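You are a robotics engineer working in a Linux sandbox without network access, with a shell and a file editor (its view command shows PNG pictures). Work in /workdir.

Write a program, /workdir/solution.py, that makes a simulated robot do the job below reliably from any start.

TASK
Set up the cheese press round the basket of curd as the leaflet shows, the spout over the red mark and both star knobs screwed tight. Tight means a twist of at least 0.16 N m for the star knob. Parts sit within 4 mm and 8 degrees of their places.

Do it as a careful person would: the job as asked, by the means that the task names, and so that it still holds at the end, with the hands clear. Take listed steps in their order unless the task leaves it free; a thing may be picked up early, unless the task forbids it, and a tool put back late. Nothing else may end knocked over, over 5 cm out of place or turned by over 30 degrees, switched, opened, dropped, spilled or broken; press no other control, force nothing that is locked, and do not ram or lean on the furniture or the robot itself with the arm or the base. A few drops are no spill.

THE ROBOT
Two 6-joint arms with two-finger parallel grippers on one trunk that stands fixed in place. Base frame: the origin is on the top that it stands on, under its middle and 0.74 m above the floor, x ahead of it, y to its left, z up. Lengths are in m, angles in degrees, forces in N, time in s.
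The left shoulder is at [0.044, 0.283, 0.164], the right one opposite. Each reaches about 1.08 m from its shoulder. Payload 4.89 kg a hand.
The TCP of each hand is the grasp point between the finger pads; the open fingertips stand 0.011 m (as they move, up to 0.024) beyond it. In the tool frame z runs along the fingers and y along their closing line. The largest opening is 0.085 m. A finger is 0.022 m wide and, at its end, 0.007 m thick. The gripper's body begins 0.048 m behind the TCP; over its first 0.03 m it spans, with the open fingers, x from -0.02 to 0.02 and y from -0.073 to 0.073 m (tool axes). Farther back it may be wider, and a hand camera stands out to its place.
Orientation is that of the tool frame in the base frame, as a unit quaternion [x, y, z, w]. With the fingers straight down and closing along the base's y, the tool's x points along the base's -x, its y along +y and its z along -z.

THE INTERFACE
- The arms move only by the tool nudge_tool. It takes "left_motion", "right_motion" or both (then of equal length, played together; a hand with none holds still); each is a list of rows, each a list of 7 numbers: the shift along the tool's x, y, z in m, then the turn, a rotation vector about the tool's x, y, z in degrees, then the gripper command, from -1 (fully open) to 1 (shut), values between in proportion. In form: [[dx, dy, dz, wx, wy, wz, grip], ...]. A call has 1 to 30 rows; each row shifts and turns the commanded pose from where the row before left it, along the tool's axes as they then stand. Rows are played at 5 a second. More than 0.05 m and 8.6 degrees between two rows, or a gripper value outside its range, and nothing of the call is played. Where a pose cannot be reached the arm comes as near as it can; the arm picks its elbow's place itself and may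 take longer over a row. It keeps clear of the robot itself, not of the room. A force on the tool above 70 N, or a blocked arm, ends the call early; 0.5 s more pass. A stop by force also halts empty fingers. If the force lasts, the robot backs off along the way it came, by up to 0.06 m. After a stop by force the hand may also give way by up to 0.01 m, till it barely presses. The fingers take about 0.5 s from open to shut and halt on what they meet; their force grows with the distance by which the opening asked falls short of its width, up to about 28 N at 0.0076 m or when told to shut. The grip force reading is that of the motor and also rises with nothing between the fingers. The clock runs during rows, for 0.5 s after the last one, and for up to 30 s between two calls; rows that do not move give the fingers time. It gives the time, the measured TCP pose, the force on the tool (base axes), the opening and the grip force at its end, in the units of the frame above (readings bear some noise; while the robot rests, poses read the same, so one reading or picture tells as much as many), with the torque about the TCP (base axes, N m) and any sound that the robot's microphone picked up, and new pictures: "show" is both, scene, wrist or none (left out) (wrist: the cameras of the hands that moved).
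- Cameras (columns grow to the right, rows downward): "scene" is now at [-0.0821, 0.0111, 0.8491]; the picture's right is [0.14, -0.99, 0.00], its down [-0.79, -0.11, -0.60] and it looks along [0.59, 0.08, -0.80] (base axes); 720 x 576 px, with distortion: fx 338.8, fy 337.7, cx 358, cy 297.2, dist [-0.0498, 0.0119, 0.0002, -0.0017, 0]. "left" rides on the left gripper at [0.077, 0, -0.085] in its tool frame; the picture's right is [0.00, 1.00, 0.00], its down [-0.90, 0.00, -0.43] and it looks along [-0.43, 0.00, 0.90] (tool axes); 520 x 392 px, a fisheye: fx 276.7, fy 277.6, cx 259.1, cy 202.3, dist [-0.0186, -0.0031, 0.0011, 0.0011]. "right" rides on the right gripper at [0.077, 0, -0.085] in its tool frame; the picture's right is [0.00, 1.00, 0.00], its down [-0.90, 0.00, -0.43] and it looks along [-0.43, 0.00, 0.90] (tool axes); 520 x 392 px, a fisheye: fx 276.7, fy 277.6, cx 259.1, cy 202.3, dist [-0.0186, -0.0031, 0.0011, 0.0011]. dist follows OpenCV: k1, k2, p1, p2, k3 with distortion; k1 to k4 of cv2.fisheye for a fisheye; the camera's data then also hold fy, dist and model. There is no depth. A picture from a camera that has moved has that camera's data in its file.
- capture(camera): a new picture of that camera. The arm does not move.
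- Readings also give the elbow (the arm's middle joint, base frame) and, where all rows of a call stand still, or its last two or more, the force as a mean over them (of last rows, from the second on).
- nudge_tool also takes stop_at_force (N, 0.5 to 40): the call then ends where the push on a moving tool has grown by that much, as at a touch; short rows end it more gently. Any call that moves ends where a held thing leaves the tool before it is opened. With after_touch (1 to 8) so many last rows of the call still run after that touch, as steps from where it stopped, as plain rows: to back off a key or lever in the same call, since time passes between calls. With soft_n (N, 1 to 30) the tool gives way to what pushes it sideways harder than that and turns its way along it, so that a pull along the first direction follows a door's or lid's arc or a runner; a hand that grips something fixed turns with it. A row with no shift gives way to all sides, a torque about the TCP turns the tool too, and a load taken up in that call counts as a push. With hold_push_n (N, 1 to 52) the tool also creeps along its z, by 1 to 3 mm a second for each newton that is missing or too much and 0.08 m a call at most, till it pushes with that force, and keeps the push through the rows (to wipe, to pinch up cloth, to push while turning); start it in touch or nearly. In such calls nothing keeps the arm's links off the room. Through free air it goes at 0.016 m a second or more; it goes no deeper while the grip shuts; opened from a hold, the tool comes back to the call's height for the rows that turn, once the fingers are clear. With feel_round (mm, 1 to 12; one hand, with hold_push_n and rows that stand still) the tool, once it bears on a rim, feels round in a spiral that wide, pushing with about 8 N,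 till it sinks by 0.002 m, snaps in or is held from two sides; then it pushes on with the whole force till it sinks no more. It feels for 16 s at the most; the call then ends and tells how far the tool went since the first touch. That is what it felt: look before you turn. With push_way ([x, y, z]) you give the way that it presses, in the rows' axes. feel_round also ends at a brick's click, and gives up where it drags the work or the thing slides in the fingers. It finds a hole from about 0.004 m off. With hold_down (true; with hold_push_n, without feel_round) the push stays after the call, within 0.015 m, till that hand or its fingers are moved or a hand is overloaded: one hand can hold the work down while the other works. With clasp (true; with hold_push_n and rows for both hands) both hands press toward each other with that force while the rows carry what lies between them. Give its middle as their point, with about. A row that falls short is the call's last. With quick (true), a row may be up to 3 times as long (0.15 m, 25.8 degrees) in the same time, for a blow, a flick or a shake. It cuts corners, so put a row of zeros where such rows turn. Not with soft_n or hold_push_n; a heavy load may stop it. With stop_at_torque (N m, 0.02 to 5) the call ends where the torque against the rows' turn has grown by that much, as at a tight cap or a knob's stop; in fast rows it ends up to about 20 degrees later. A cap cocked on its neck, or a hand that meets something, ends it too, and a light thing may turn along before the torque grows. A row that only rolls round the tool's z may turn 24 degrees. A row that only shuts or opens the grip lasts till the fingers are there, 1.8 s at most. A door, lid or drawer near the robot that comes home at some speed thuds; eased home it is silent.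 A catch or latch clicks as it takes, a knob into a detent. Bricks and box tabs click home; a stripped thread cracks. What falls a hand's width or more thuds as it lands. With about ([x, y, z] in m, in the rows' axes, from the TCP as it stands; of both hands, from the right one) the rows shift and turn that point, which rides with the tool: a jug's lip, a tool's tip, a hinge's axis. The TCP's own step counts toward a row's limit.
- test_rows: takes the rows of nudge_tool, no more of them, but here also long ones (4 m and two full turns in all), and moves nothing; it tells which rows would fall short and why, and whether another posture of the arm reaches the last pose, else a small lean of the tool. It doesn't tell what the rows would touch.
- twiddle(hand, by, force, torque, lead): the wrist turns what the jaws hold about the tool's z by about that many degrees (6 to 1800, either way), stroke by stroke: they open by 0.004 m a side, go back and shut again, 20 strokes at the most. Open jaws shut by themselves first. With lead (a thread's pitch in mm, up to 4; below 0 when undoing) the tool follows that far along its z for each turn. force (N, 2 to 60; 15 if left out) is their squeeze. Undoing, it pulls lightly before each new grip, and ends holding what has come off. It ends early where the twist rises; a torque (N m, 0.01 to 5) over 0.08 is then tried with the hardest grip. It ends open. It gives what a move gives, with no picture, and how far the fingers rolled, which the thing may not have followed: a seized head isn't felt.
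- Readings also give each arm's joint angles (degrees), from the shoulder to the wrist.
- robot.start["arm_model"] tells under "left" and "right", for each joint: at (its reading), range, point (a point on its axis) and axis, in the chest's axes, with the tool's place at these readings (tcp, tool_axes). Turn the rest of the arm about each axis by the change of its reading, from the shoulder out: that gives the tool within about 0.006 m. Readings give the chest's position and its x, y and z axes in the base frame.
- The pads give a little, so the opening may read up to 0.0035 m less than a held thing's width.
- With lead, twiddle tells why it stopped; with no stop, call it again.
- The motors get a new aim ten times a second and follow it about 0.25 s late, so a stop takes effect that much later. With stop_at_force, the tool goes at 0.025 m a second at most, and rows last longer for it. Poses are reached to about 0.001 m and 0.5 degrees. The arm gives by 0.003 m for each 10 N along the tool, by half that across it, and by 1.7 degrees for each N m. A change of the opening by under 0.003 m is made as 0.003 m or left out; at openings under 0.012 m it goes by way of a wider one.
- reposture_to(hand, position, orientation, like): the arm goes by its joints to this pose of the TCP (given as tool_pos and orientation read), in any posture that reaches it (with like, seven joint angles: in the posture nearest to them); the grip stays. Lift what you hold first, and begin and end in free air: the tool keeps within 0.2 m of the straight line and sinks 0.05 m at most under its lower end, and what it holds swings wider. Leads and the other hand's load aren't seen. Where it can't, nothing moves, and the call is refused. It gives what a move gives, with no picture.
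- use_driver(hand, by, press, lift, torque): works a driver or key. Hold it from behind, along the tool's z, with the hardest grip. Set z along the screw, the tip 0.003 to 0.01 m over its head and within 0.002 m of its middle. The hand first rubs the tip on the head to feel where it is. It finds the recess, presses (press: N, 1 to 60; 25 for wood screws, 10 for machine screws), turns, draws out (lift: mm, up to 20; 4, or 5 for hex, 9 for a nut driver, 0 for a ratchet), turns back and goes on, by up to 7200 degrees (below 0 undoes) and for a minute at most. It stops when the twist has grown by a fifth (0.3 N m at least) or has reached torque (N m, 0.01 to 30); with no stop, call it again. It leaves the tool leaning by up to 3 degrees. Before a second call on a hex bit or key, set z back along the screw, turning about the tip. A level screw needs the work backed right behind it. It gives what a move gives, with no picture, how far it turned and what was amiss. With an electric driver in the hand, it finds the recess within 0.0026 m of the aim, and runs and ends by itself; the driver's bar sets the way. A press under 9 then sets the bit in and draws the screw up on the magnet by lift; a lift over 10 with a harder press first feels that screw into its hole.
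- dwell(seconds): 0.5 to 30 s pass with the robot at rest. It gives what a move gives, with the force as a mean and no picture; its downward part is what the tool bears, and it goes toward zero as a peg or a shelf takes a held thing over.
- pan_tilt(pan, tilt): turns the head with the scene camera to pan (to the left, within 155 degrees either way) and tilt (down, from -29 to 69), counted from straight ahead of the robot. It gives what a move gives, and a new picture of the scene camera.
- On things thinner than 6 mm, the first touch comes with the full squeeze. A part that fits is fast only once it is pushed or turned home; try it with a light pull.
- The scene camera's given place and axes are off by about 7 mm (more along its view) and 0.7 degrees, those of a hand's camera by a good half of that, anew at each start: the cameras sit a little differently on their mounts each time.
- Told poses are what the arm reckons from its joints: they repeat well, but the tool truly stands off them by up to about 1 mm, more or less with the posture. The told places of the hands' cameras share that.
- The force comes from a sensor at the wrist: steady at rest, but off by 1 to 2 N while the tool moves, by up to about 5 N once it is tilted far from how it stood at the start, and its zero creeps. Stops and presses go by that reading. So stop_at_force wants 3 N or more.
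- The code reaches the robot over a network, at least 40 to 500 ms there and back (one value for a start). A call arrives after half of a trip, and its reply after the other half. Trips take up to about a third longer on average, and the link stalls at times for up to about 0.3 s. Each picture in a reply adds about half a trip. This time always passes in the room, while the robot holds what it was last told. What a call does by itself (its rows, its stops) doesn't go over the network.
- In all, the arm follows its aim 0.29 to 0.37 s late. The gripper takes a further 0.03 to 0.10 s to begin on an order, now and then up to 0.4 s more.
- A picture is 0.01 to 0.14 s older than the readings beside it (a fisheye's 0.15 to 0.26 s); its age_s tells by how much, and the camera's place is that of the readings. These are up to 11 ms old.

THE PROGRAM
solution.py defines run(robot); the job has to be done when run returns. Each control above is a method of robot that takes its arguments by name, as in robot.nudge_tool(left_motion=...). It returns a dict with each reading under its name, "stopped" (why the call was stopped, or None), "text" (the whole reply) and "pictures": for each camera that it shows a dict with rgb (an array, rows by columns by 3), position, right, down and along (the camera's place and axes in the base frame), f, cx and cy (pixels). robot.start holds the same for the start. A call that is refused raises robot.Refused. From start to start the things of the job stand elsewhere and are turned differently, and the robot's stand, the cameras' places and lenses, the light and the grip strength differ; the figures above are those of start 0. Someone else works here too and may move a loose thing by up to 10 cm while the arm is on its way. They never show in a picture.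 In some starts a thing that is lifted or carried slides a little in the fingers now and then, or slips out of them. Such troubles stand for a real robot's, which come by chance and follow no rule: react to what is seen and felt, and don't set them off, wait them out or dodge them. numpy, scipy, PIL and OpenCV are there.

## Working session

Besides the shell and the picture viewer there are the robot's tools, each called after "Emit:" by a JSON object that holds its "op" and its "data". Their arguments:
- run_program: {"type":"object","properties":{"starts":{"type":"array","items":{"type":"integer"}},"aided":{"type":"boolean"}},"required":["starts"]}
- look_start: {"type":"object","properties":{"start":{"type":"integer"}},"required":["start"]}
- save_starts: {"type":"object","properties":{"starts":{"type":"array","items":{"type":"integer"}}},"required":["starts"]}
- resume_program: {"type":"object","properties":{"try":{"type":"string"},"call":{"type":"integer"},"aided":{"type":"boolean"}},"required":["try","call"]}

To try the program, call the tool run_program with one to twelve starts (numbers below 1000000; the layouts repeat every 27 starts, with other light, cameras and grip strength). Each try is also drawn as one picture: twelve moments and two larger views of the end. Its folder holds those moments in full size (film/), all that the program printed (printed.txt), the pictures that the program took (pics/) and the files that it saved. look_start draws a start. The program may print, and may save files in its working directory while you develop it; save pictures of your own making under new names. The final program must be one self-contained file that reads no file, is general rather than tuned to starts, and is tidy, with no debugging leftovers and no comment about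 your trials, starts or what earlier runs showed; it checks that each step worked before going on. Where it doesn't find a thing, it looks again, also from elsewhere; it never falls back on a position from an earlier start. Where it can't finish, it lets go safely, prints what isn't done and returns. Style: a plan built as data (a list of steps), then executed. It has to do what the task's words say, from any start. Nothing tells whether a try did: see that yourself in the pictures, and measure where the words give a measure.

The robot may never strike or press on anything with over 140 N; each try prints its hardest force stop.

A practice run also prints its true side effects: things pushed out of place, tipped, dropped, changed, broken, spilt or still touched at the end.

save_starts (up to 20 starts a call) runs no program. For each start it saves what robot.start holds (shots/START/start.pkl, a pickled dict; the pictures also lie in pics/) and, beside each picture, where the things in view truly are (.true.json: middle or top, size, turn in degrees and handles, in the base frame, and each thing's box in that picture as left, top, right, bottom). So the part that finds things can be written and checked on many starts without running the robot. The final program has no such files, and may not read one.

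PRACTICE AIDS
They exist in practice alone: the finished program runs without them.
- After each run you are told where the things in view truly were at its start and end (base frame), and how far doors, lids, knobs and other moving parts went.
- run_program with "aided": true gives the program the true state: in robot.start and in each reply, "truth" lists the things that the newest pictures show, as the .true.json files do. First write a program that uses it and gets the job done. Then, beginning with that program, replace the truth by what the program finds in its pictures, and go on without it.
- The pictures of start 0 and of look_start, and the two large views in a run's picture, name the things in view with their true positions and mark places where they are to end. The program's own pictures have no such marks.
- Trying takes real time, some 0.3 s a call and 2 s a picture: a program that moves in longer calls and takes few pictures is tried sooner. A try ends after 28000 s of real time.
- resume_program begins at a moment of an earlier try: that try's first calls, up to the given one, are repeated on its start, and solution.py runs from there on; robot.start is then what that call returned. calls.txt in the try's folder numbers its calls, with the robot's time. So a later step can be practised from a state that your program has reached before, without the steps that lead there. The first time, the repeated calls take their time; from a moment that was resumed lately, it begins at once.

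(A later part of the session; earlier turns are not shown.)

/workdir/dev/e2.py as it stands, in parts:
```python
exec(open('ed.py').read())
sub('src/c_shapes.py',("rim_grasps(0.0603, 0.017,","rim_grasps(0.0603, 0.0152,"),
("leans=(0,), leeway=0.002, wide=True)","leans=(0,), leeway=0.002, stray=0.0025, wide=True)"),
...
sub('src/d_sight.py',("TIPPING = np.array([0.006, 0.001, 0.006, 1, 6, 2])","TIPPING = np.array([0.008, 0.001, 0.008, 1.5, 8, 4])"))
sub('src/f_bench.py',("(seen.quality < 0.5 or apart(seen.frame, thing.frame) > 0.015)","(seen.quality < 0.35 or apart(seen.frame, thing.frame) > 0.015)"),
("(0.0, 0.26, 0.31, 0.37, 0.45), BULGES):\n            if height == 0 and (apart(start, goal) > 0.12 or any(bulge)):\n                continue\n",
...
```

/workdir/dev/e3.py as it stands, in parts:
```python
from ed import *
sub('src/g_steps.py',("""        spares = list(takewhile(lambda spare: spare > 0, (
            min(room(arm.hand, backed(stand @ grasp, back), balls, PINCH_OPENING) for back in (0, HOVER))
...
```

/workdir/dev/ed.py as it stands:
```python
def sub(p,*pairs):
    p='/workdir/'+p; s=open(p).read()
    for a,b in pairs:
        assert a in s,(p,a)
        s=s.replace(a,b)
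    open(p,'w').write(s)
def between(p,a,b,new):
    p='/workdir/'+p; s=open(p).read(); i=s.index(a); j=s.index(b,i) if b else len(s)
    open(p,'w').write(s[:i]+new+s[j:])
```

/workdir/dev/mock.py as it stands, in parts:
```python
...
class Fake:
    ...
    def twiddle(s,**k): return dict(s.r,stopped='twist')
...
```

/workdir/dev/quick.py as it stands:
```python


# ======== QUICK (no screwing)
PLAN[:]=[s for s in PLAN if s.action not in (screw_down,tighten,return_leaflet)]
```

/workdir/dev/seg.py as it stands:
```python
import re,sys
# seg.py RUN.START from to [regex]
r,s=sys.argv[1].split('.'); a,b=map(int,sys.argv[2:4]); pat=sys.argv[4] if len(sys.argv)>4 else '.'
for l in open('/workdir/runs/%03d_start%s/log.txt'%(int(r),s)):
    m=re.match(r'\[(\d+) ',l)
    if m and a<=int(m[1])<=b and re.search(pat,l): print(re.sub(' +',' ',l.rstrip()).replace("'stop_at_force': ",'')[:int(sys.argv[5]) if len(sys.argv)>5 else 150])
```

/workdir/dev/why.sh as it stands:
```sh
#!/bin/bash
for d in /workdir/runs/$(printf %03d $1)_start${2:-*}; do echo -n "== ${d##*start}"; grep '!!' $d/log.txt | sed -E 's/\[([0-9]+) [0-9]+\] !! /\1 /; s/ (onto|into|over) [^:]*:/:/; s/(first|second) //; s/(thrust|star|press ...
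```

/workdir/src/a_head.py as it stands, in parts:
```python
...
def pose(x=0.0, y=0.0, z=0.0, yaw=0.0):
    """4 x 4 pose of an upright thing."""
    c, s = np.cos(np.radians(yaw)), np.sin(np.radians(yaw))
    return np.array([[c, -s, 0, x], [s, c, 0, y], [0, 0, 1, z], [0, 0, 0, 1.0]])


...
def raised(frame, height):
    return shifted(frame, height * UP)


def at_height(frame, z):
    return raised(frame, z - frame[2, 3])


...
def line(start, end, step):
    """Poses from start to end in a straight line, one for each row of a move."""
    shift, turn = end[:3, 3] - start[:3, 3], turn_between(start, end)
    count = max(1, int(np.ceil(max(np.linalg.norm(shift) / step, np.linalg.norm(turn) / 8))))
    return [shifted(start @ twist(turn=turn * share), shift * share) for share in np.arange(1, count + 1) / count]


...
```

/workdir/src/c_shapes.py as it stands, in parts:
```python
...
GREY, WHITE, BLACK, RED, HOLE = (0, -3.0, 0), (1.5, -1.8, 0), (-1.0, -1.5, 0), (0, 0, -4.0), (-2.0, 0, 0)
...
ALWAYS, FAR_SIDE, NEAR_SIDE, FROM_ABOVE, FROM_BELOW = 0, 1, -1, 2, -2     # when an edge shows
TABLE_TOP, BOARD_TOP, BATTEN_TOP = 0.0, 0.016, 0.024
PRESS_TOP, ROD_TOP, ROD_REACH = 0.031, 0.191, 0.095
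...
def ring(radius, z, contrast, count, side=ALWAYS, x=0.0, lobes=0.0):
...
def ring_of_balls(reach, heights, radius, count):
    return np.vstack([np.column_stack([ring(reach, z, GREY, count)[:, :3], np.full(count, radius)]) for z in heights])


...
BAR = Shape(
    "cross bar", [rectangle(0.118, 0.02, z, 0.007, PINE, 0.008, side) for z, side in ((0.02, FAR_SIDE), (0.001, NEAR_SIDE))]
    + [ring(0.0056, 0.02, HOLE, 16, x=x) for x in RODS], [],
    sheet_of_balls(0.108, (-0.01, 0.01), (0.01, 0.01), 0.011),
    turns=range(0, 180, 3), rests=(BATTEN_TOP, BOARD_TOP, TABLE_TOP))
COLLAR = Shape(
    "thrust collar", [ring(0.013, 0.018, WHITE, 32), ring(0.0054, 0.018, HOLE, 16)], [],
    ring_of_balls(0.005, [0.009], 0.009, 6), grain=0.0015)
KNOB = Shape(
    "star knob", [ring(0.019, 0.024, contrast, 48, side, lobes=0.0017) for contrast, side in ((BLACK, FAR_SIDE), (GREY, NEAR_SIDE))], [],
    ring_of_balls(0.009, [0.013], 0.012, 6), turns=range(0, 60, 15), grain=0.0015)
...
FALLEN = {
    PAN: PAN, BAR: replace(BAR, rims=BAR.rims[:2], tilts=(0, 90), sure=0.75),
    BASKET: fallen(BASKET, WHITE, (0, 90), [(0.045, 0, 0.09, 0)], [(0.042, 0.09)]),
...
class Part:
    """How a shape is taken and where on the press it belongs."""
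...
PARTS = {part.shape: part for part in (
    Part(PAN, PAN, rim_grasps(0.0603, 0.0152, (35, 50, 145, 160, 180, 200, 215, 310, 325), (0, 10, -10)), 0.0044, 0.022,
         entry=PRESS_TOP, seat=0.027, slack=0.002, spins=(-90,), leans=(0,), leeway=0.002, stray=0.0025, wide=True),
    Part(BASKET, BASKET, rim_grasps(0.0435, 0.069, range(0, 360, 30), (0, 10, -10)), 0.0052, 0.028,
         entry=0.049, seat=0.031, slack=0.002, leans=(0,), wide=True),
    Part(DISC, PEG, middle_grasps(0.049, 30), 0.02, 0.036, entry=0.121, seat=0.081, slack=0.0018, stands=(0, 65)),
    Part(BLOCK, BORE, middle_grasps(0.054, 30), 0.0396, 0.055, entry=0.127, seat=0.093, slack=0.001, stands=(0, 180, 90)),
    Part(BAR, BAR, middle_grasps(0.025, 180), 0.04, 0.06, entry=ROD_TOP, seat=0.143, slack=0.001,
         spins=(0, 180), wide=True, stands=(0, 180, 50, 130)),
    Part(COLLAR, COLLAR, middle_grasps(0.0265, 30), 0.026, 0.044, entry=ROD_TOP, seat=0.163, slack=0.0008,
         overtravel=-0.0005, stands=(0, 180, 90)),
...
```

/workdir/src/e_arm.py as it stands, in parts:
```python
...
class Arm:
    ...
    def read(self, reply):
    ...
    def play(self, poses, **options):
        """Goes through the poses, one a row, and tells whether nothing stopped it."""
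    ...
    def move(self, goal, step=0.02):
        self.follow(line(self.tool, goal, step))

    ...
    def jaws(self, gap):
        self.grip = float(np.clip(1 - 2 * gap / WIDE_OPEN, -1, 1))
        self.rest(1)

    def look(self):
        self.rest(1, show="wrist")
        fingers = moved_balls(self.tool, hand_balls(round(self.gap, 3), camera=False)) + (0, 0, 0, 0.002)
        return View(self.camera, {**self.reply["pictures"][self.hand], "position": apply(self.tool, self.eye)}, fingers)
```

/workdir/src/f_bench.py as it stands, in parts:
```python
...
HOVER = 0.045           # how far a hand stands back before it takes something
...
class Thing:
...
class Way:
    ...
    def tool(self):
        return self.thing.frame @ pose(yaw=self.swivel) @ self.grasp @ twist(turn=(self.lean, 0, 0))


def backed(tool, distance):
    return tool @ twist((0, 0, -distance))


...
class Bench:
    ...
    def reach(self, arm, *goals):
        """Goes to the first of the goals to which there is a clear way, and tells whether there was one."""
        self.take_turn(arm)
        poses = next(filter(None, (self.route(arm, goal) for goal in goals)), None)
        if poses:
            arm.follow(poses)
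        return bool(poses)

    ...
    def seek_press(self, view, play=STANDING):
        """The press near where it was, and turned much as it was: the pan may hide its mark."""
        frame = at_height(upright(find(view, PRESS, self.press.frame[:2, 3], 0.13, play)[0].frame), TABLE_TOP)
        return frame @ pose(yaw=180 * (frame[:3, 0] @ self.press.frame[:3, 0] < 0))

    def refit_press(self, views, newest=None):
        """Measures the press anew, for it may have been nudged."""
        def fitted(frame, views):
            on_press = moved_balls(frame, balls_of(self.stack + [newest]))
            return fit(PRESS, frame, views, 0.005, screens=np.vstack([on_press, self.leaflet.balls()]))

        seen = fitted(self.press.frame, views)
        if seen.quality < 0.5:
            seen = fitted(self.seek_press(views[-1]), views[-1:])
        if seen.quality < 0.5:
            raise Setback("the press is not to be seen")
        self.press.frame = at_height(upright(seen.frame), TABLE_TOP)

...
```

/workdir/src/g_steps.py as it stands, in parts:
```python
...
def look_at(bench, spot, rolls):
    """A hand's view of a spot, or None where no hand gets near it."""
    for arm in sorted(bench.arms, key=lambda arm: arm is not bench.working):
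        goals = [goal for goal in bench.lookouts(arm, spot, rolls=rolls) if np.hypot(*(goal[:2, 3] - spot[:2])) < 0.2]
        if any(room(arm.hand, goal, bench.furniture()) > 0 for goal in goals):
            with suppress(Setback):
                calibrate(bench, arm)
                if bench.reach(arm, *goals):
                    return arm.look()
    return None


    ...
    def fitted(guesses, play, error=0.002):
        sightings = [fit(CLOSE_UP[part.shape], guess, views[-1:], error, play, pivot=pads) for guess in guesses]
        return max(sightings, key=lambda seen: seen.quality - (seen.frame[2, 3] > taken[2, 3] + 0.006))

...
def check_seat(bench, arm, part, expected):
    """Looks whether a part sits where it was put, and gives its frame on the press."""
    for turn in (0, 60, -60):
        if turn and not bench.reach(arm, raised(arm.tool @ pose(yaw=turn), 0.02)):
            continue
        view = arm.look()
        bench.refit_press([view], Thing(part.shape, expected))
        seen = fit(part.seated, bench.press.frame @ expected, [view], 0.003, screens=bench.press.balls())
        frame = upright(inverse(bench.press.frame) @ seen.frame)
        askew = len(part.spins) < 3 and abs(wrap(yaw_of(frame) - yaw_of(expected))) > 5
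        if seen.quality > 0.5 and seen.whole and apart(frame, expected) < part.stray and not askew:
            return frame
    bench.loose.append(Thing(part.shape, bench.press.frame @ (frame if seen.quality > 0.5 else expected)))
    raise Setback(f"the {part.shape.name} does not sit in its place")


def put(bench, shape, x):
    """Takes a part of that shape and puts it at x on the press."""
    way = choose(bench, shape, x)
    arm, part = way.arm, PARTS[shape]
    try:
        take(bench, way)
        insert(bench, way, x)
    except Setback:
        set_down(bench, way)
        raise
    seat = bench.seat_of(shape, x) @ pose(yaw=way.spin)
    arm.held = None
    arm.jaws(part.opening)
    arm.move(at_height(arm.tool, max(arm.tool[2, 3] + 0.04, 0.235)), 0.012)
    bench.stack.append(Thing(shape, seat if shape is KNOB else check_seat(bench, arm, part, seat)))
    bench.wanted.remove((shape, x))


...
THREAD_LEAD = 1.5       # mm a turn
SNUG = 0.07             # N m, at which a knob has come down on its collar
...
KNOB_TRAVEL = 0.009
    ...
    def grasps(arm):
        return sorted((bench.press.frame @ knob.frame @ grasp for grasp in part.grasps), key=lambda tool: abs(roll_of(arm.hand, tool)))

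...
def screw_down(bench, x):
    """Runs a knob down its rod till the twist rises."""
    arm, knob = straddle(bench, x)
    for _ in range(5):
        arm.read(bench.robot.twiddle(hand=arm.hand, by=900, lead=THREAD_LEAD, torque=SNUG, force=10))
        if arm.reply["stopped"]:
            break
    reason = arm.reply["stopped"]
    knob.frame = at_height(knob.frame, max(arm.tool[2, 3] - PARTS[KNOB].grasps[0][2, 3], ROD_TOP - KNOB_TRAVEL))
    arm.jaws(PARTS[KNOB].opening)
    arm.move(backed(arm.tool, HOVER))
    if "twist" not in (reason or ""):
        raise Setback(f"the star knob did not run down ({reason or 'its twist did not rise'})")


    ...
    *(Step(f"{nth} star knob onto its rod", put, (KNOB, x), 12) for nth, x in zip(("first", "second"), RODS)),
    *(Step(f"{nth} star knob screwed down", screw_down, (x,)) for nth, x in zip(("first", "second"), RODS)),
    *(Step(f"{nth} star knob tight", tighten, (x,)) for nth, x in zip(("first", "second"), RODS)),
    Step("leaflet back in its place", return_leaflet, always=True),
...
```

```bash
cd /workdir/dev; cat > e4.py <<'E'
from ed import *
sub('src/c_shapes.py',
("""    ring_of_balls(0.005, [0.009], 0.009, 6), grain=0.0015)
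""","""    ring_of_balls(0.005, [0.009], 0.009, 6), grain=0.0015)
COLLAR_ON_ROD = replace(COLLAR, rims=[ring(0.0129, 0.018, GREY, 32, FAR_SIDE), ring(0.0125, 0.0, GREY, 32, NEAR_SIDE)])
"""),
("""    turns=range(0, 180, 3), rests=(BATTEN_TOP, BOARD_TOP, TABLE_TOP))
""","""    turns=range(0, 180, 3), rests=(BATTEN_TOP, BOARD_TOP, TABLE_TOP))
BAR_OUTLINE = replace(BAR, rims=BAR.rims[:2])
"""),
("BAR: replace(BAR, rims=BAR.rims[:2], tilts=(0, 90), sure=0.75)","BAR: replace(BAR_OUTLINE, tilts=(0, 90), sure=0.75)"),
("Part(BAR, BAR, ","Part(BAR, BAR_OUTLINE, "),
("Part(COLLAR, COLLAR, ","Part(COLLAR, COLLAR_ON_ROD, "))
sub('src/f_bench.py',
("""            seen = fitted(self.seek_press(views[-1]), views[-1:])
        if seen.quality < 0.5:
""","""            seen = max(seen, fitted(self.seek_press(views[-1]), views[-1:]), key=lambda seen: seen.quality)
        if seen.quality < 0.42:
"""))
sub('src/g_steps.py',
("""        bench.refit_press([view], Thing(part.shape, expected))
        seen =""","""        with suppress(Setback):
            bench.refit_press([view], Thing(part.shape, expected))
        seen ="""),
("""    for _ in range(5):
        arm.read(bench.robot.twiddle(hand=arm.hand, by=900, lead=THREAD_LEAD, torque=SNUG, force=10))
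        if arm.reply["stopped"]:
            break
    reason = arm.reply["stopped"]
    knob.frame = at_height(knob.frame, max(arm.tool[2, 3] - PARTS[KNOB].grasps[0][2, 3], ROD_TOP - KNOB_TRAVEL))
    arm.jaws(PARTS[KNOB].opening)
    arm.move(backed(arm.tool, HOVER))
    if "twist" not in (reason or ""):
""","""    for _ in range(6):
        arm.read(bench.robot.twiddle(hand=arm.hand, by=900, lead=THREAD_LEAD, torque=SNUG, force=10))
        reason, travel = arm.reply["stopped"] or "", ROD_TOP + PARTS[KNOB].grasps[0][2, 3] - arm.tool[2, 3]
        if reason and ("twist" not in reason or travel > KNOB_TRAVEL / 3):
            break
    knob.frame = at_height(knob.frame, ROD_TOP - min(travel, KNOB_TRAVEL))
    arm.jaws(PARTS[KNOB].opening)
    arm.move(backed(arm.tool, HOVER))
    if "twist" not in reason:
"""),
('''screw_down, (x,)) for''','''screw_down, (x,), 5) for'''),
('''tighten, (x,)) for''','''tighten, (x,), 6) for'''))
E
python3 e4.py; grep -n "check_seat" -A16 ../src/g_steps.py | sed -n 1,20p; cd ..; python3 dev/seg.py 28.133 160 260 '^\S+ \S+ (>|!!)|fallen|note' 170 | head -70
```

```text
404:def check_seat(bench, arm, part, expected):
405-    """Looks whether a part sits where it was put, and gives its frame on the press."""
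406-    for turn in (0, 60, -60):
407-        if turn and not bench.reach(arm, raised(arm.tool @ pose(yaw=turn), 0.02)):
408-            continue
409-        view = arm.look()
410-        with suppress(Setback):
411-            bench.refit_press([view], Thing(part.shape, expected))
412-        seen = fit(part.seated, bench.press.frame @ expected, [view], 0.003, screens=bench.press.balls())
413-        frame = upright(inverse(bench.press.frame) @ seen.frame)
414-        askew = len(part.spins) < 3 and abs(wrap(yaw_of(frame) - yaw_of(expected))) > 5
415-        if seen.quality > 0.5 and seen.whole and apart(frame, expected) < part.stray and not askew:
416-            return frame
417-    bench.loose.append(Thing(part.shape, bench.press.frame @ (frame if seen.quality > 0.5 else expected)))
418-    raise Setback(f"the {part.shape.name} does not sit in its place")
419-
420-
--
435:    bench.stack.append(Thing(shape, seat if shape is KNOB else check_seat(bench, arm, part, seat)))
436-    bench.wanted.remove((shape, x))
[166 416] > set_down right thrust collar (0.4998,-0.5564,0.0424,y150.2,t0.0) lean 0 spin 300 tilt None w 0.026 score 0.055
[167 418] !! first thrust collar onto its rod: the right arm did not arrive (stopped in row 6 (right hand): the held thing left the tool; the commanded pose is now the me
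[171 426] fallen thrust collar ['(0.4294,-0.5586,0.0154,y0.1,t0.0)T0 q0.99 s0.89']
[171 426] note_fallen + ['thrust collar(0.4995,-0.5564,0.0157,y-0.0,t0.0)T0'] - []
[171 426] > take right thrust collar (0.4995,-0.5564,0.0422,y150.0,t0.0) lean 0 spin 300 tilt None w 0.026 score 0.055
[181 449] > insert right thrust collar (0.4998,-0.5559,0.0425,y150.0,t0.0) lean 0 spin 300 tilt None w 0.026 score 0.055
[190 471] > check_seat right (-0.0950,0.0000,0.1630,y-60.0,t0.0)
[191 472] > carry_out second thrust collar onto its rod
[191 472] > take right thrust collar (0.4301,-0.5584,0.0425,y150.1,t0.0) lean 0 spin 330 tilt None w 0.026 score 0.055
[201 492] > insert right thrust collar (0.4296,-0.5578,0.0426,y150.4,t0.0) lean 0 spin 330 tilt None w 0.026 score 0.055
[202 494] > set_down right thrust collar (0.4296,-0.5578,0.0426,y150.4,t0.0) lean 0 spin 330 tilt None w 0.026 score 0.055
[203 496] !! second thrust collar onto its rod: the right arm did not arrive (stopped in row 6 (right hand): the held thing left the tool; the commanded pose is now the m
[207 504] fallen thrust collar ['(0.4292,-0.5578,0.0167,y0.0,t0.0)T0 q0.93 s1.00']
[207 504] note_fallen + ['thrust collar(0.4292,-0.5578,0.0167,y0.0,t0.0)T0'] - []
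[207 504] > take right thrust collar (0.4292,-0.5578,0.0432,y150.0,t0.0) lean 0 spin 330 tilt None w 0.026 score 0.055
[217 527] > insert right thrust collar (0.4292,-0.5572,0.0426,y150.6,t0.0) lean 0 spin 330 tilt None w 0.026 score 0.055
[226 549] > check_seat right (0.0950,0.0000,0.1630,y-30.0,t0.0)
[227 550] > carry_out first star knob onto its rod
[227 550] > take right star knob (0.4342,-0.0469,0.0460,y-80.7,t0.0) lean 0 spin 0 tilt None w 0.0344 score 0.054
[237 572] > insert right star knob (0.4326,-0.0470,0.0458,y-80.3,t0.0) lean 0 spin 0 tilt None w 0.0344 score 0.054
[244 589] > start_thread
[251 607] > carry_out second star knob onto its rod
[251 607] > take right star knob (0.4456,-0.1151,0.0460,y-140.7,t0.0) lean 0 spin 75 tilt None w 0.0344 score 0.055
```

```bash
cd /workdir/dev; cat > e5.py <<'E'
from ed import *
sub('src/g_steps.py',
("""        if turn and not bench.reach(arm, raised(arm.tool @ pose(yaw=turn), 0.02)):
            continue
        view = arm.look()
""","""        with suppress(Setback):
            if turn:
                bench.reach(arm, raised(arm.tool @ pose(yaw=turn), 0.02))
        view = arm.look()
"""),
("""    arm.move(at_height(arm.tool, max(arm.tool[2, 3] + 0.04, 0.235)), 0.012)
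""","""    arm.play(line(arm.tool, at_height(arm.tool, max(arm.tool[2, 3] + 0.04, 0.235)), 0.012))
"""))
E
python3 e5.py; sed -i 's/^ODDS=.*/ODDS={PAN:0,BASKET:0,DISC:0,BLOCK:.4,BAR:0,COLLAR:.6,KNOB:1}/' drop.py; cat quick.py drop.py > qd.py; python3 mock.py "[1,25]" | cut -c1-200; cd ..; ./build.sh d dev/qd.py
```

```text
1 5s rows 1132 calls 154 parkl(13,0.45) cal6 cal1 look look look pan:r10 basket:r disc:r block:r bar:r7 collar:r collar:r knob:r knob:r parkr(28,0.45)
25 18s rows 1417 calls 190 parkl(14,0.45) parkr(-16,0.45) cal6 cal1 look look look SLIDE 0.28/0.280 right x-0.06 p-45 SLIDE 0.04/0.320 right x-0.12 p0 pan:r basket:r disc:r block:r bar:r collar:r coll
1883 solution.py
```

Emit:
{"op": "run_program", "data": {"starts": [122,123,124,125,126,127], "aided": true}}

```text
start 122: the program ran to its end; ended at 1250 s after 481 calls; force stops 0; side effects: press knob1 on the floor; picture: runs/029_start122/film.png
truly, at the start (base frame, m): cheese press base middle [0.363, 0.032, 0.096], turned 47.0 degrees; whey pan middle [0.207, -0.287, 0.027], turned 125.0 degrees; curd basket middle [0.109, -0.172, 0.061], turned 35.0 degrees; pressing disc middle [0.619, 0.103, 0.039], turned 45.0 degrees; pressing block middle [0.548, 0.173, 0.041], turned 45.0 degrees; cross bar middle [0.65, 0.255, 0.034], turned 135.0 degrees; thrust collar middle [0.236, -0.145, 0.025], turned 35.0 degrees; thrust collar middle [0.196, -0.088, 0.025], turned 35.0 degrees; star knob middle [0.466, 0.211, 0.028], turned 45.0 degrees; star knob middle [0.515, 0.261, 0.028], turned 45.0 degrees; cheese press right board middle [0.597, 0.201, 0.012], turned 45.0 degrees; cheese press leaflet middle [0.173, 0.224, 0.133], turned 44.0 degrees
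truly, at the end (base frame, m): cheese press base middle [0.359, 0.036, 0.096], turned 44.0 degrees; whey pan middle [0.37, 0.024, 0.038], turned 42.0 degrees; curd basket middle [0.361, 0.036, 0.076], turned 21.0 degrees; pressing disc middle [0.361, 0.037, 0.104], turned 25.0 degrees; pressing block middle [0.362, 0.037, 0.118], turned 57.0 degrees; cross bar middle [0.359, 0.036, 0.153], turned -136.0 degrees; thrust collar middle [0.428, 0.101, 0.172], turned 130.0 degrees; thrust collar middle [0.29, -0.03, 0.172], turned 18.0 degrees; star knob middle [0.29, -0.03, 0.201], turned -111.0 degrees; star knob middle [0.93, -0.578, -0.728], turned -2.0 degrees
Not done: second star knob onto its rod

start 123: the program ran to its end; ended at 824 s after 356 calls; force stops 0; side effects: none; picture: runs/029_start123/film.png
truly, at the start (base frame, m): cheese press base middle [0.346, 0.067, 0.096], turned 44.0 degrees; whey pan middle [0.202, -0.234, 0.027], turned 130.0 degrees; curd basket middle [0.094, -0.128, 0.061], turned 40.0 degrees; pressing disc middle [0.593, 0.134, 0.039], turned 47.0 degrees; pressing block middle [0.52, 0.202, 0.041], turned 47.0 degrees; cross bar middle [0.619, 0.288, 0.034], turned 137.0 degrees; thrust collar middle [0.219, -0.09, 0.025], turned 40.0 degrees; thrust collar middle [0.174, -0.036, 0.025], turned 40.0 degrees; star knob middle [0.437, 0.238, 0.028], turned 47.0 degrees; star knob middle [0.484, 0.289, 0.028], turned 47.0 degrees; mug middle [0.102, 0.984, 0.058], turned 25.0 degrees
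truly, at the end (base frame, m): cheese press base middle [0.346, 0.068, 0.096], turned 43.0 degrees; whey pan middle [0.356, 0.057, 0.038], turned 43.0 degrees; curd basket middle [0.346, 0.069, 0.076], turned 29.0 degrees; pressing disc middle [0.347, 0.068, 0.104], turned 86.0 degrees; pressing block middle [0.346, 0.068, 0.118], turned 28.0 degrees; cross bar middle [0.347, 0.067, 0.153], turned -137.0 degrees; thrust collar middle [0.277, 0.004, 0.172], turned 52.0 degrees; thrust collar middle [0.416, 0.132, 0.172], turned -14.0 degrees; star knob middle [0.277, 0.003, 0.201], turned 9.0 degrees; star knob middle [0.416, 0.132, 0.201], turned 129.0 degrees; mug middle [0.102, 0.984, 0.058], turned 25.0 degrees
The press is set up.

start 124: the program ran to its end; ended at 866 s after 393 calls; force stops 0; side effects: none; picture: runs/029_start124/film.png
truly, at the start (base frame, m): cheese press base middle [0.496, 0.09, 0.096], turned 92.0 degrees; whey pan middle [0.624, -0.208, 0.027], turned -178.0 degrees; curd basket middle [0.474, -0.228, 0.061], turned 92.0 degrees; pressing disc middle [0.633, 0.317, 0.039], turned 94.0 degrees; pressing block middle [0.533, 0.31, 0.041], turned 94.0 degrees; cross bar middle [0.539, 0.44, 0.034], turned -176.0 degrees; thrust collar middle [0.521, -0.106, 0.025], turned 92.0 degrees; thrust collar middle [0.451, -0.108, 0.025], turned 92.0 degrees; star knob middle [0.45, 0.273, 0.028], turned 94.0 degrees; star knob middle [0.445, 0.343, 0.028], turned 94.0 degrees; cheese press right board middle [0.544, 0.365, 0.012], turned 94.0 degrees; cheese press left board middle [0.553, -0.181, 0.014], turned 92.0 degrees; cheese press leaflet middle [0.214, 0.051, 0.133], turned 97.0 degrees
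truly, at the end (base frame, m): cheese press base middle [0.496, 0.09, 0.096], turned 92.0 degrees; whey pan middle [0.511, 0.09, 0.038], turned 91.0 degrees; curd basket middle [0.496, 0.09, 0.076], turned 151.0 degrees; pressing disc middle [0.497, 0.09, 0.104], turned 66.0 degrees; pressing block middle [0.497, 0.089, 0.118], turned 46.0 degrees; cross bar middle [0.496, 0.09, 0.153], turned 92.0 degrees; thrust collar middle [0.513, -0.041, 0.012], turned -175.0 degrees; thrust collar middle [0.499, -0.006, 0.172], turned 92.0 degrees; star knob middle [0.45, 0.273, 0.028], turned 94.0 degrees; star knob middle [0.445, 0.343, 0.028], turned 94.0 degrees; cheese press leaflet middle [0.219, -0.027, 0.133], turned 97.0 degrees
Not done: second thrust collar onto its rod; first star kno

start 125: the program ran to its end; ended at 729 s after 334 calls; force stops 0; side effects: none; picture: runs/029_start125/film.png
truly, at the start (base frame, m): cheese press base middle [0.379, 0.013, 0.096], turned 50.0 degrees; whey pan middle [0.207, -0.282, 0.027], turned 128.0 degrees; curd basket middle [0.103, -0.172, 0.061], turned 38.0 degrees; pressing disc middle [0.658, 0.111, 0.039], turned 50.0 degrees; pressing block middle [0.582, 0.176, 0.041], turned 50.0 degrees; cross bar middle [0.678, 0.265, 0.034], turned 140.0 degrees; thrust collar middle [0.229, -0.139, 0.025], turned 38.0 degrees; thrust collar middle [0.186, -0.083, 0.025], turned 38.0 degrees; star knob middle [0.498, 0.208, 0.028], turned 50.0 degrees; star knob middle [0.543, 0.261, 0.028], turned 50.0 degrees; cheese press right board middle [0.629, 0.208, 0.012], turned 50.0 degrees; folded green t-shirt middle [0.904, 0.467, 0.052], turned 45.0 degrees; folded grey t-shirt middle [0.903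, 0.475, 0.031], turned 46.0 degrees; folded red t-shirt middle [0.898, 0.474, 0.01], turned 44.0 degrees
truly, at the end (base frame, m): cheese press base middle [0.378, 0.013, 0.096], turned 50.0 degrees; whey pan middle [0.389, 0.004, 0.038], turned 49.0 degrees; curd basket middle [0.377, 0.014, 0.076], turned 31.0 degrees; pressing disc middle [0.377, 0.014, 0.104], turned 35.0 degrees; pressing block middle [0.376, 0.015, 0.118], turned 66.0 degrees; cross bar middle [0.378, 0.013, 0.153], turned -129.0 degrees; thrust collar middle [0.317, -0.06, 0.172], turned 66.0 degrees; thrust collar middle [0.438, 0.086, 0.172], turned 28.0 degrees; star knob middle [0.317, -0.06, 0.202], turned -59.0 degrees; star knob middle [0.439, 0.086, 0.201], turned 122.0 degrees
The press is set up.

start 126: the program ran to its end; ended at 966 s after 407 calls; force stops 0; side effects: none; picture: runs/029_start126/film.png
truly, at the start (base frame, m): cheese press base middle [0.399, -0.014, 0.096], turned 45.0 degrees; whey pan middle [0.233, -0.274, 0.027], turned 135.0 degrees; curd basket middle [0.117, -0.177, 0.061], turned 45.0 degrees; pressing disc middle [0.619, 0.091, 0.039], turned 45.0 degrees; pressing block middle [0.548, 0.161, 0.041], turned 45.0 degrees; cross bar middle [0.651, 0.243, 0.034], turned 135.0 degrees; thrust collar middle [0.238, -0.129, 0.025], turned 45.0 degrees; thrust collar middle [0.189, -0.079, 0.025], turned 45.0 degrees; star knob middle [0.467, 0.2, 0.028], turned 45.0 degrees; star knob middle [0.516, 0.25, 0.028], turned 45.0 degrees; cheese press right board middle [0.598, 0.19, 0.012], turned 45.0 degrees; cheese press leaflet middle [0.199, 0.229, 0.133], turned 42.0 degrees
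truly, at the end (base frame, m): cheese press base middle [0.399, -0.017, 0.096], turned 44.0 degrees; whey pan middle [0.409, -0.029, 0.038], turned 44.0 degrees; curd basket middle [0.398, -0.019, 0.076], turned 24.0 degrees; pressing disc middle [0.399, -0.018, 0.104], turned 25.0 degrees; pressing block middle [0.399, -0.018, 0.118], turned 59.0 degrees; cross bar middle [0.399, -0.016, 0.153], turned -136.0 degrees; thrust collar middle [0.467, 0.049, 0.172], turned 21.0 degrees; thrust collar middle [0.33, -0.083, 0.172], turned 43.0 degrees; star knob middle [0.493, 0.087, 0.012], turned 69.0 degrees; star knob middle [0.33, -0.083, 0.202], turned -127.0 degrees
Not done: second star knob onto its rod

start 127: the program ran to its end; ended at 1181 s after 453 calls; force stops 0; side effects: none; picture: runs/029_start127/film.png
truly, at the start (base frame, m): cheese press base middle [0.482, 0.092, 0.096], turned 103.0 degrees; whey pan middle [0.62, -0.242, 0.027], turned -176.0 degrees; curd basket middle [0.472, -0.268, 0.061], turned 94.0 degrees; pressing disc middle [0.628, 0.353, 0.039], turned 95.0 degrees; pressing block middle [0.528, 0.345, 0.041], turned 95.0 degrees; cross bar middle [0.532, 0.475, 0.034], turned -175.0 degrees; thrust collar middle [0.513, -0.144, 0.025], turned 94.0 degrees; thrust collar middle [0.443, -0.15, 0.025], turned 94.0 degrees; star knob middle [0.446, 0.307, 0.028], turned 95.0 degrees; star knob middle [0.44, 0.377, 0.028], turned 95.0 degrees; cheese press right board middle [0.538, 0.401, 0.012], turned 95.0 degrees; cheese press left board middle [0.548, -0.217, 0.014], turned 94.0 degrees
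truly, at the end (base frame, m): cheese press base middle [0.482, 0.093, 0.096], turned 104.0 degrees; whey pan middle [0.497, 0.095, 0.038], turned 104.0 degrees; curd basket middle [0.482, 0.091, 0.076], turned 176.0 degrees; pressing disc middle [0.483, 0.091, 0.104], turned 75.0 degrees; pressing block middle [0.483, 0.09, 0.118], turned 77.0 degrees; cross bar middle [0.482, 0.092, 0.153], turned 104.0 degrees; thrust collar middle [0.504, 0.0, 0.172], turned 108.0 degrees; thrust collar middle [0.459, 0.185, 0.172], turned 90.0 degrees; star knob middle [0.46, 0.185, 0.201], turned 129.0 degrees; star knob middle [0.505, 0.0, 0.201], turned -126.0 degrees
The press is set up.
```

```bash
cd /workdir; dev/why.sh 29 | cut -c1-700; python3 dev/drops.py 29 | cut -c1-220
```

```text
== 122 | 89 block: block is not where it was | 147 collar: FORCED DROP | 183 collar: fingers did not get down to collar,209,222,237,250,264 | 341 knob: FORCED DROP | 372 knob: knob is not where it was | 481 knob: no knob is to be seen | 481 Not done: knob onto its rod | 481 real 1608 cpu 230
== 123 | 145 collar: FORCED DROP,184 | 225 knob: FORCED DROP,327 | 356 The press is set up. | 356 real 1020 cpu 55
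== 124 | 124 block: FORCED DROP | 140 block: left arm did not arrive (stopped in row 6 (left h | 199 collar: FORCED DROP | 231 collar: collar is not where it was | 245 collar: fingers did not get down to collar,260,276,289,303,318,334,347,361,376,392 | 393 Not done: collar onto its rod; first knob onto its rod;  | 393 real 968 cpu 87
== 125 | 227 knob: FORCED DROP,305 | 334 The press is set up. | 334 real 924 cpu 40
== 126 | 97 block: FORCED DROP | 161 collar: FORCED DROP,201 | 250 knob: FORCED DROP,292 | 302 knob: right arm did not arrive (stopped in row 1 (right  | 312 knob: right arm did not arrive (stopped in row 2 (right  | 326 knob: fingers did not get down to knob,339 | 349 knob: knob is not where it was,359,368 | 372 knob: knob cannot be reached | 385 knob: fingers did not get down to knob | 393 knob: knob is not where it was | 406 knob: fingers did not get down to knob | 407 Not done: knob onto its rod | 407 real 1151 cpu 102
== 127 | 191 collar: FORCED DROP | 229 knob: FORCED DROP | 236 knob: knob is not where it was | 260 knob: left arm finds no clear way | 268 knob: right arm finds no clear way | 380 knob: FORCED DROP | 389 knob: knob is not where it was | 453 The press is set up. | 453 real 1396 cpu 120Traceback (most recent call last):
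  File "/workdir/dev/drops.py", line 1, in <module>
    exec(open('rv.py').read().split("if __name__")[0])
         ~~~~^^^^^^^^^
FileNotFoundError: [Errno 2] No such file or directory: 'rv.py'
```

```bash
cd /workdir/dev; python3 drops.py 29 | cut -c1-200 | head -60; python3 seg.py 29.124 199 278 '>|!!|TOUCH|note_f| T thrust|fit thr' 170 | grep -v settle | head -70
```

```text
029_start124 139 pressing block dt 3.8 tool moved [ 0.    -0.031  0.195] -> (array([-0.005,  0.011,  0.   ]), 'tilt', 0, [0.016, 0.066])
[199 395] !! first thrust collar onto its rod: FORCED DROP
[201 397] T thrust collar [0.513, -0.041, 0.012] -175.0 90 [-0.005, 0.03]
[203 401] note_fallen + ['thrust collar(0.5095,-0.0341,0.0231,y4.3,t90.0)T90'] - []
[203 401] > take left thrust collar (0.4500,-0.1094,0.0425,y149.9,t0.0) lean 0 spin 270 tilt None w 0.026 score 0.055
[206 409] fit thrust collar 1 (0.4498,-0.1090,0.0160,y0.0,t0.0) d [-0.2 0.4 -0. ] q0.96 s1.00
[208 412] fit thrust collar 2 (0.4496,-0.1089,0.0158,y0.3,t0.0) d [-0.2 0.1 -0.2] q0.91 s1.00
[208 412] fit thrust collar 2 (0.4554,-0.1121,0.0002,y0.1,t0.0) d [ 1.3 -0.7 0.2] q0.36 s1.00
[208 412] fit thrust collar 2 (0.4496,-0.1089,0.0158,y0.3,t0.0) d [-0.2 0.1 -0.2] q0.92 s1.00
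[208 412] fit thrust collar 2 (0.4503,-0.1092,0.0141,y0.3,t0.0) d [ 0.7 -0.4 -1.6] q0.92 s1.00
[208 412] fit thrust collar 2 (0.4497,-0.1089,0.0156,y0.6,t0.0) d [ 0.1 -0. -0.2] q0.94 s1.00
[211 416] fit thrust collar 1 (0.4496,-0.1084,0.0157,y0.7,t0.0) d [-0.1 0.5 -0. ] q0.90 s1.00
[213 420] > insert left thrust collar (0.4496,-0.1084,0.0423,y150.7,t0.0) lean 0 spin 270 tilt None w 0.026 score 0.055
[215 425] T thrust collar [0.499, -0.006, 0.245] 2.0 0 [0.236, 0.254]
[215 425] fit thrust collar 1 (0.4987,-0.0065,0.2358,y-88.5,t0.3) d [ 0.2 -0.1 0.6] q0.68 s0.85
[215 425] fit thrust collar 1 (0.4987,-0.0065,0.2358,y-88.5,t0.3) d [ 0.2 -0.1 4.6] q0.68 s0.85
[215 425] fit thrust collar 1 (0.4986,-0.0065,0.2288,y-88.5,t0.3) d [ 0.1 -0.1 1.6] q0.19 s0.90
[215 425] fit thrust collar 1 (0.4984,-0.0063,0.2221,y-88.5,t0.3) d [-0.1 0.1 -1.2] q0.12 s0.90
[215 425] fit thrust collar 1 (0.4984,-0.0069,0.2353,y-88.5,t0.3) d [-0.1 -0.5 -0. ] q0.70 s0.83
[218 431] T thrust collar [0.498, -0.005, 0.209] 92.0 1 [0.2, 0.218]
[218 431] fit thrust collar 1 (0.4976,-0.0051,0.1996,y1.8,t0.5) d [-0. -0. 0.] q0.93 s0.83
[218 431] fit thrust collar 1 (0.4976,-0.0051,0.1996,y1.8,t0.5) d [-0. -0. 4.1] q0.93 s0.83
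[218 431] fit thrust collar 1 (0.4978,-0.0048,0.1906,y1.8,t0.5) d [ 0.2 0.3 -1. ] q0.21 s0.90
[218 431] fit thrust collar 1 (0.4981,-0.0042,0.1906,y1.8,t0.5) d [0.5 0.9 3. ] q0.16 s0.90
[218 431] fit thrust collar 1 (0.4976,-0.0052,0.1996,y1.8,t0.5) d [ 0. -0.1 -0. ] q0.93 s0.83
[225 441] > check_seat left (-0.0950,0.0000,0.1630,y-90.0,t0.0)
[226 442] T thrust collar [0.499, -0.006, 0.172] 92.0 0 [0.163, 0.181]
[226 442] fit thrust collar 1 (0.4975,-0.0064,0.1631,y1.3,t0.0) d [-0.6 -0.3 0.1] q1.00 s1.00
[226 442] > carry_out second thrust collar onto its rod
[226 442] > take left thrust collar (0.5111,-0.0551,0.0387,y-85.7,t30.0) lean 0.0 spin 0.0 tilt 0 w 0.026 score 0.003
[229 452] fit thrust collar 1 (0.5124,-0.0463,0.0231,y3.0,t90.0) d [ 2.9 -12.1 -0. ] q0.46 s1.00
[231 455] fit thrust collar 2 (0.5109,-0.0325,0.0116,y5.8,t90.0) d [ -1.5 13.7 -11.5] q0.62 s1.00
[231 455] fit thrust collar 2 (0.5111,-0.0341,0.0120,y5.5,t86.3) d [ -1.4 12.1 -11.1] q0.62 s1.00
[231 455] > set_down left thrust collar (0.5135,-0.0672,0.0387,y-87.0,t30.0) lean 0.0 spin 0.0 tilt 0 w 0.026 score 0.003
[231 455] !! second thrust collar onto its rod: the thrust collar is not where it was
[235 466] note_fallen + ['thrust collar(0.5116,-0.0514,0.0149,y-176.7,t90.0)T90'] - []
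[235 466] > take right thrust collar (0.5120,-0.0581,0.0276,y93.3,t45.0) lean 0.0 spin 0.0 tilt 180 w 0.026 score -0.010
[239 485] fit thrust collar 1 (0.5125,-0.0512,0.0149,y-176.4,t90.0) d [ 0.9 0.2 -0. ] q0.77 s1.00
[241 488] fit thrust collar 2 (0.5130,-0.0494,0.0115,y-175.6,t90.0) d [ 0.5 1.7 -3.3] q0.79 s1.00
[241 488] fit thrust collar 2 (0.5130,-0.0496,0.0121,y-175.7,t88.0) d [ 0.5 1.5 -2.8] q0.84 s1.00
[243 490] r nudge 9 {4.0} [0.5154, -0.0708, 0.0398] F [0.4, 1.0, 2.5] Mz 0.02 gap 0.04 TOUCH
[245 492] > set_down right thrust collar (0.5135,-0.0561,0.0243,y94.4,t45.0) lean 0.0 spin 0.0 tilt 180 w 0.026 score -0.010
[245 492] !! second thrust collar onto its rod: the fingers did not get down to the thrust collar
[250 506] note_fallen + ['thrust collar(0.5127,-0.0504,0.0110,y-173.5,t90.0)T90'] - []
[250 506] > take right thrust collar (0.5135,-0.0571,0.0238,y96.5,t45.0) lean 0.0 spin 0.0 tilt 180 w 0.026 score -0.043
[254 523] fit thrust collar 1 (0.5127,-0.0485,0.0110,y-175.0,t90.0) d [-0. 2. -0.] q0.85 s1.00
[256 525] fit thrust collar 2 (0.5126,-0.0495,0.0124,y-175.8,t90.0) d [-0.1 -1. 1.4] q0.88 s1.00
[256 525] fit thrust collar 2 (0.5126,-0.0498,0.0130,y-176.0,t88.0) d [-0. -1.3 2. ] q0.89 s1.00
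[258 528] r nudge 9 {4.0} [0.5151, -0.0696, 0.0398] F [0.7, 0.2, 2.0] Mz 0.07 gap 0.04 TOUCH
[260 530] > set_down right thrust collar (0.5131,-0.0562,0.0251,y94.2,t45.0) lean 0.0 spin 0.0 tilt 180 w 0.026 score -0.043
[260 530] !! second thrust collar onto its rod: the fingers did not get down to the thrust collar
[265 544] note_fallen + ['thrust collar(0.5113,-0.0332,0.0125,y3.1,t90.0)T90'] - []
[265 544] > take left thrust collar (0.5125,-0.0541,0.0281,y-86.9,t30.0) lean 0.0 spin 0.0 tilt 0 w 0.026 score -0.058
[270 562] fit thrust collar 1 (0.5114,-0.0340,0.0125,y5.4,t90.0) d [ 0.1 -0.8 -0. ] q0.63 s1.00
[272 565] fit thrust collar 2 (0.5109,-0.0345,0.0128,y4.9,t90.0) d [-0.5 -0.5 0.3] q0.54 s1.00
[272 565] fit thrust collar 2 (0.5111,-0.0362,0.0132,y5.4,t85.1) d [-0.3 -2.3 0.7] q0.59 s1.00
[274 568] l nudge 9 {4.0} [0.5134, -0.0626, 0.0402] F [-2.2, -0.3, 2.5] Mz -0.13 gap 0.0397 TOUCH
[276 570] > set_down left thrust collar (0.5127,-0.0554,0.0284,y-85.1,t30.0) lean 0.0 spin 0.0 tilt 0 w 0.026 score -0.058
[276 570] !! second thrust collar onto its rod: the fingers did not get down to the thrust collar
```

```bash
cd /workdir/dev; python3 rv.py 29.124 241:collar 272:collar; cp ../m.png ../m2.png; python3 seg.py 29.122 147 280 '> take|!!|TOUCH|note_f| T thrust' 150 | head -40; python3 seg.py 29.126 290 407 '> take|!!|TOUCH|note_f.*star| T star' 170 | head -60
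```

```text
[147 330] !! first thrust collar onto its rod: FORCED DROP
[149 332] T thrust collar [0.314, -0.106, 0.009] 13.0 0 [0.0, 0.018]
[151 337] note_fallen + ['thrust collar(0.3141,-0.1068,0.0013,y-0.1,t0.0)T0'] - []
[151 337] > take right thrust collar (0.1978,-0.0878,0.0425,y-120.0,t0.0) lean 0 spin 300 tilt None w 0.026 score 0.055
[163 363] T thrust collar [0.298, -0.036, 0.244] -69.0 0 [0.235, 0.253]
[166 370] T thrust collar [0.3, -0.038, 0.208] 21.0 0 [0.199, 0.217]
[174 382] T thrust collar [0.299, -0.037, 0.172] 21.0 0 [0.163, 0.181]
[174 382] > take right thrust collar (0.3141,-0.1068,0.0278,y-120.1,t7.0) lean -7 spin 300 tilt None w 0.026 score 0.031
[181 393] r nudge 9 {4.0} [0.3164, -0.1081, 0.0408] F [1.1, -0.1, -1.0] Mz -0.02 gap 0.0445 TOUCH
[183 395] !! second thrust collar onto its rod: the fingers did not get down to the thrust collar
[185 399] T thrust collar [0.298, -0.037, 0.172] 21.0 0 [0.163, 0.181]
[187 404] note_fallen + ['thrust collar(0.3141,-0.1069,0.0017,y0.1,t0.0)T0'] - []
[187 404] > take left thrust collar (0.3141,-0.1069,0.0282,y60.1,t7.0) lean 7 spin 60 tilt None w 0.026 score 0.016
[207 455] l nudge 9 {4.0} [0.3162, -0.107, 0.0455] F [1.1, -0.4, -0.6] Mz -0.04 gap 0.0445 TOUCH
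[209 457] !! second thrust collar onto its rod: the fingers did not get down to the thrust collar
[211 461] T thrust collar [0.298, -0.036, 0.172] 20.0 0 [0.163, 0.181]
[213 466] note_fallen + ['thrust collar(0.3138,-0.1055,0.0011,y0.1,t0.0)T0'] - []
[213 466] > take left thrust collar (0.3138,-0.1055,0.0276,y60.1,t7.0) lean 7 spin 60 tilt None w 0.026 score -0.014
[220 484] l nudge 9 {4.0} [0.3156, -0.1073, 0.0372] F [0.4, 0.5, 0.1] Mz 0.0 gap 0.0445 TOUCH
[222 486] !! second thrust collar onto its rod: the fingers did not get down to the thrust collar
[226 495] note_fallen + ['thrust collar(0.3139,-0.1059,-0.0002,y-0.0,t0.0)T0'] - []
[226 495] > take right thrust collar (0.3139,-0.1059,0.0263,y-120.0,t7.0) lean -7 spin 300 tilt None w 0.026 score -0.028
[235 520] r nudge 9 {4.0} [0.3156, -0.108, 0.034] F [1.0, -1.2, -0.4] Mz -0.02 gap 0.0445 TOUCH
[237 522] !! second thrust collar onto its rod: the fingers did not get down to the thrust collar
[241 531] note_fallen + ['thrust collar(0.3144,-0.1068,0.0012,y-0.1,t0.0)T0'] - []
[241 531] > take right thrust collar (0.3144,-0.1068,0.0277,y-120.1,t7.0) lean -7 spin 300 tilt None w 0.026 score -0.058
[248 546] r nudge 9 {4.0} [0.3152, -0.108, 0.0375] F [0.8, -0.7, -1.1] Mz -0.04 gap 0.0449 TOUCH
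[250 548] !! second thrust collar onto its rod: the fingers did not get down to the thrust collar
[254 557] note_fallen + ['thrust collar(0.3143,-0.1065,0.0015,y-0.0,t0.0)T0'] - []
[254 557] > take left thrust collar (0.3143,-0.1065,0.0280,y60.0,t7.0) lean 7 spin 60 tilt None w 0.026 score -0.073
[262 582] l nudge 9 {4.0} [0.3152, -0.1069, 0.0347] F [0.3, -0.6, 0.1] Mz -0.04 gap 0.0445 TOUCH
[264 585] !! second thrust collar onto its rod: the fingers did not get down to the thrust collar
[266 589] T thrust collar [0.297, -0.036, 0.172] 20.0 0 [0.163, 0.181]
[268 594] note_fallen + ['thrust collar(0.3138,-0.1058,0.0008,y0.1,t0.0)T0'] - []
[268 594] > take left thrust collar (0.3138,-0.1058,0.0273,y60.1,t7.0) lean 7 spin 60 tilt None w 0.026 score -0.104
[275 612] l nudge 9 {4.0} [0.3147, -0.1067, 0.0273] F [0.9, -0.7, 0.0] Mz -0.01 gap 0.0445 TOUCH
[280 622] T thrust collar [0.429, 0.098, 0.245] 43.0 2 [0.236, 0.255]
[280 622] T thrust collar [0.29, -0.029, 0.172] 18.0 0 [0.163, 0.181]
[292 634] !! second star knob onto its rod: FORCED DROP
[294 639] T star knob [0.493, 0.087, 0.012] 69.0 180 [0.0, 0.024]
[296 644] note_fallen + ['star knob(0.4921,0.0859,0.0284,y2.8,t1.9)T178'] - []
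[296 644] > take right star knob (0.4988,0.0969,0.0416,y-121.4,t43.1) lean 0.0 spin 0.0 tilt 90 w 0.022 score -0.047
[302 662] !! second star knob onto its rod: the right arm did not arrive (stopped in row 1 (right hand): the arm was blocked (upper arm on something outside); the command
[306 670] note_fallen + ['star knob(0.4955,0.0828,0.0435,y-16.5,t0.0)T180'] - []
[306 670] > take right star knob (0.5087,0.0841,0.0563,y-174.4,t45.0) lean 0.0 spin 0.0 tilt 90 w 0.022 score -0.045
[312 691] !! second star knob onto its rod: the right arm did not arrive (stopped in row 2 (right hand): the arm was blocked (upper arm on something outside); the command
[316 700] note_fallen + ['star knob(0.4954,0.0829,0.0450,y-12.9,t0.0)T180'] - []
[316 700] > take right star knob (0.5078,0.0782,0.0577,y159.3,t45.0) lean 0.0 spin 0.0 tilt 90 w 0.022 score -0.048
[324 726] r nudge 9 {4.0} [0.5114, 0.0819, 0.046] F [0.2, 0.2, -0.4] Mz -0.04 gap 0.036 TOUCH
[326 728] !! second star knob onto its rod: the fingers did not get down to the star knob
[330 739] note_fallen + ['star knob(0.4953,0.0830,0.0460,y-15.5,t0.0)T180'] - []
[330 739] > take right star knob (0.4912,0.0956,0.0587,y-71.9,t45.0) lean 0.0 spin 0.0 tilt 90 w 0.022 score -0.048
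[337 757] r nudge 9 {4.0} [0.4872, 0.1049, 0.0476] F [1.7, 0.1, -0.7] Mz -0.26 gap 0.036 TOUCH
[339 760] !! second star knob onto its rod: the fingers did not get down to the star knob
[343 770] note_fallen + ['star knob(0.4952,0.0833,0.0438,y-14.2,t0.0)T180'] - []
[343 770] > take right star knob (0.5041,0.0689,0.0518,y121.9,t60.0) lean 0.0 spin 0.0 tilt 90 w 0.022 score -0.054
[349 792] !! second star knob onto its rod: the star knob is not where it was
[353 804] note_fallen + ['star knob(0.4956,0.0820,0.0449,y-16.6,t0.0)T180'] - []
[353 804] > take right star knob (0.5081,0.0776,0.0576,y160.6,t45.0) lean 0.0 spin 0.0 tilt 90 w 0.022 score -0.093
[359 825] !! second star knob onto its rod: the star knob is not where it was
[363 834] note_fallen + ['star knob(0.4947,0.0836,0.0403,y-13.1,t0.0)T180'] - []
[363 834] > take right star knob (0.4915,0.0965,0.0531,y-76.2,t45.0) lean 0.0 spin 0.0 tilt 90 w 0.022 score -0.097
[368 848] !! second star knob onto its rod: the star knob is not where it was
[372 860] note_fallen + ['star knob(0.4928,0.0992,0.0178,y17.2,t54.0)T54'] - []
[372 860] !! second star knob onto its rod: the star knob cannot be reached
[376 874] note_fallen + ['star knob(0.4935,0.0846,0.0373,y-11.0,t0.0)T180'] - []
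[376 874] > take right star knob (0.4957,0.0977,0.0501,y-99.3,t45.0) lean 0.0 spin 0.0 tilt 90 w 0.022 score -0.138
[383 894] r nudge 9 {4.0} [0.4889, 0.1091, 0.04] F [2.8, 0.7, -1.3] Mz -0.31 gap 0.0356 TOUCH
[385 897] !! second star knob onto its rod: the fingers did not get down to the star knob
[389 906] note_fallen + ['star knob(0.4956,0.0825,0.0448,y-16.4,t0.0)T180'] - []
[389 906] > take right star knob (0.5041,0.0679,0.0528,y119.9,t60.0) lean 0.0 spin 0.0 tilt 90 w 0.022 score -0.098
[393 926] !! second star knob onto its rod: the star knob is not where it was
[397 938] note_fallen + ['star knob(0.4958,0.0825,0.0479,y39.9,t0.0)T180'] - []
[397 938] > take right star knob (0.5011,0.0947,0.0606,y-113.9,t45.0) lean 0.0 spin 0.0 tilt 90 w 0.022 score -0.126
[404 958] r nudge 9 {4.0} [0.4917, 0.1079, 0.0396] F [2.1, -0.2, -0.4] Mz -0.33 gap 0.036 TOUCH
[406 960] !! second star knob onto its rod: the fingers did not get down to the star knob
[407 966] !! Not done: second star knob onto its rod
[407 966] !! real 1151 cpu 102
```

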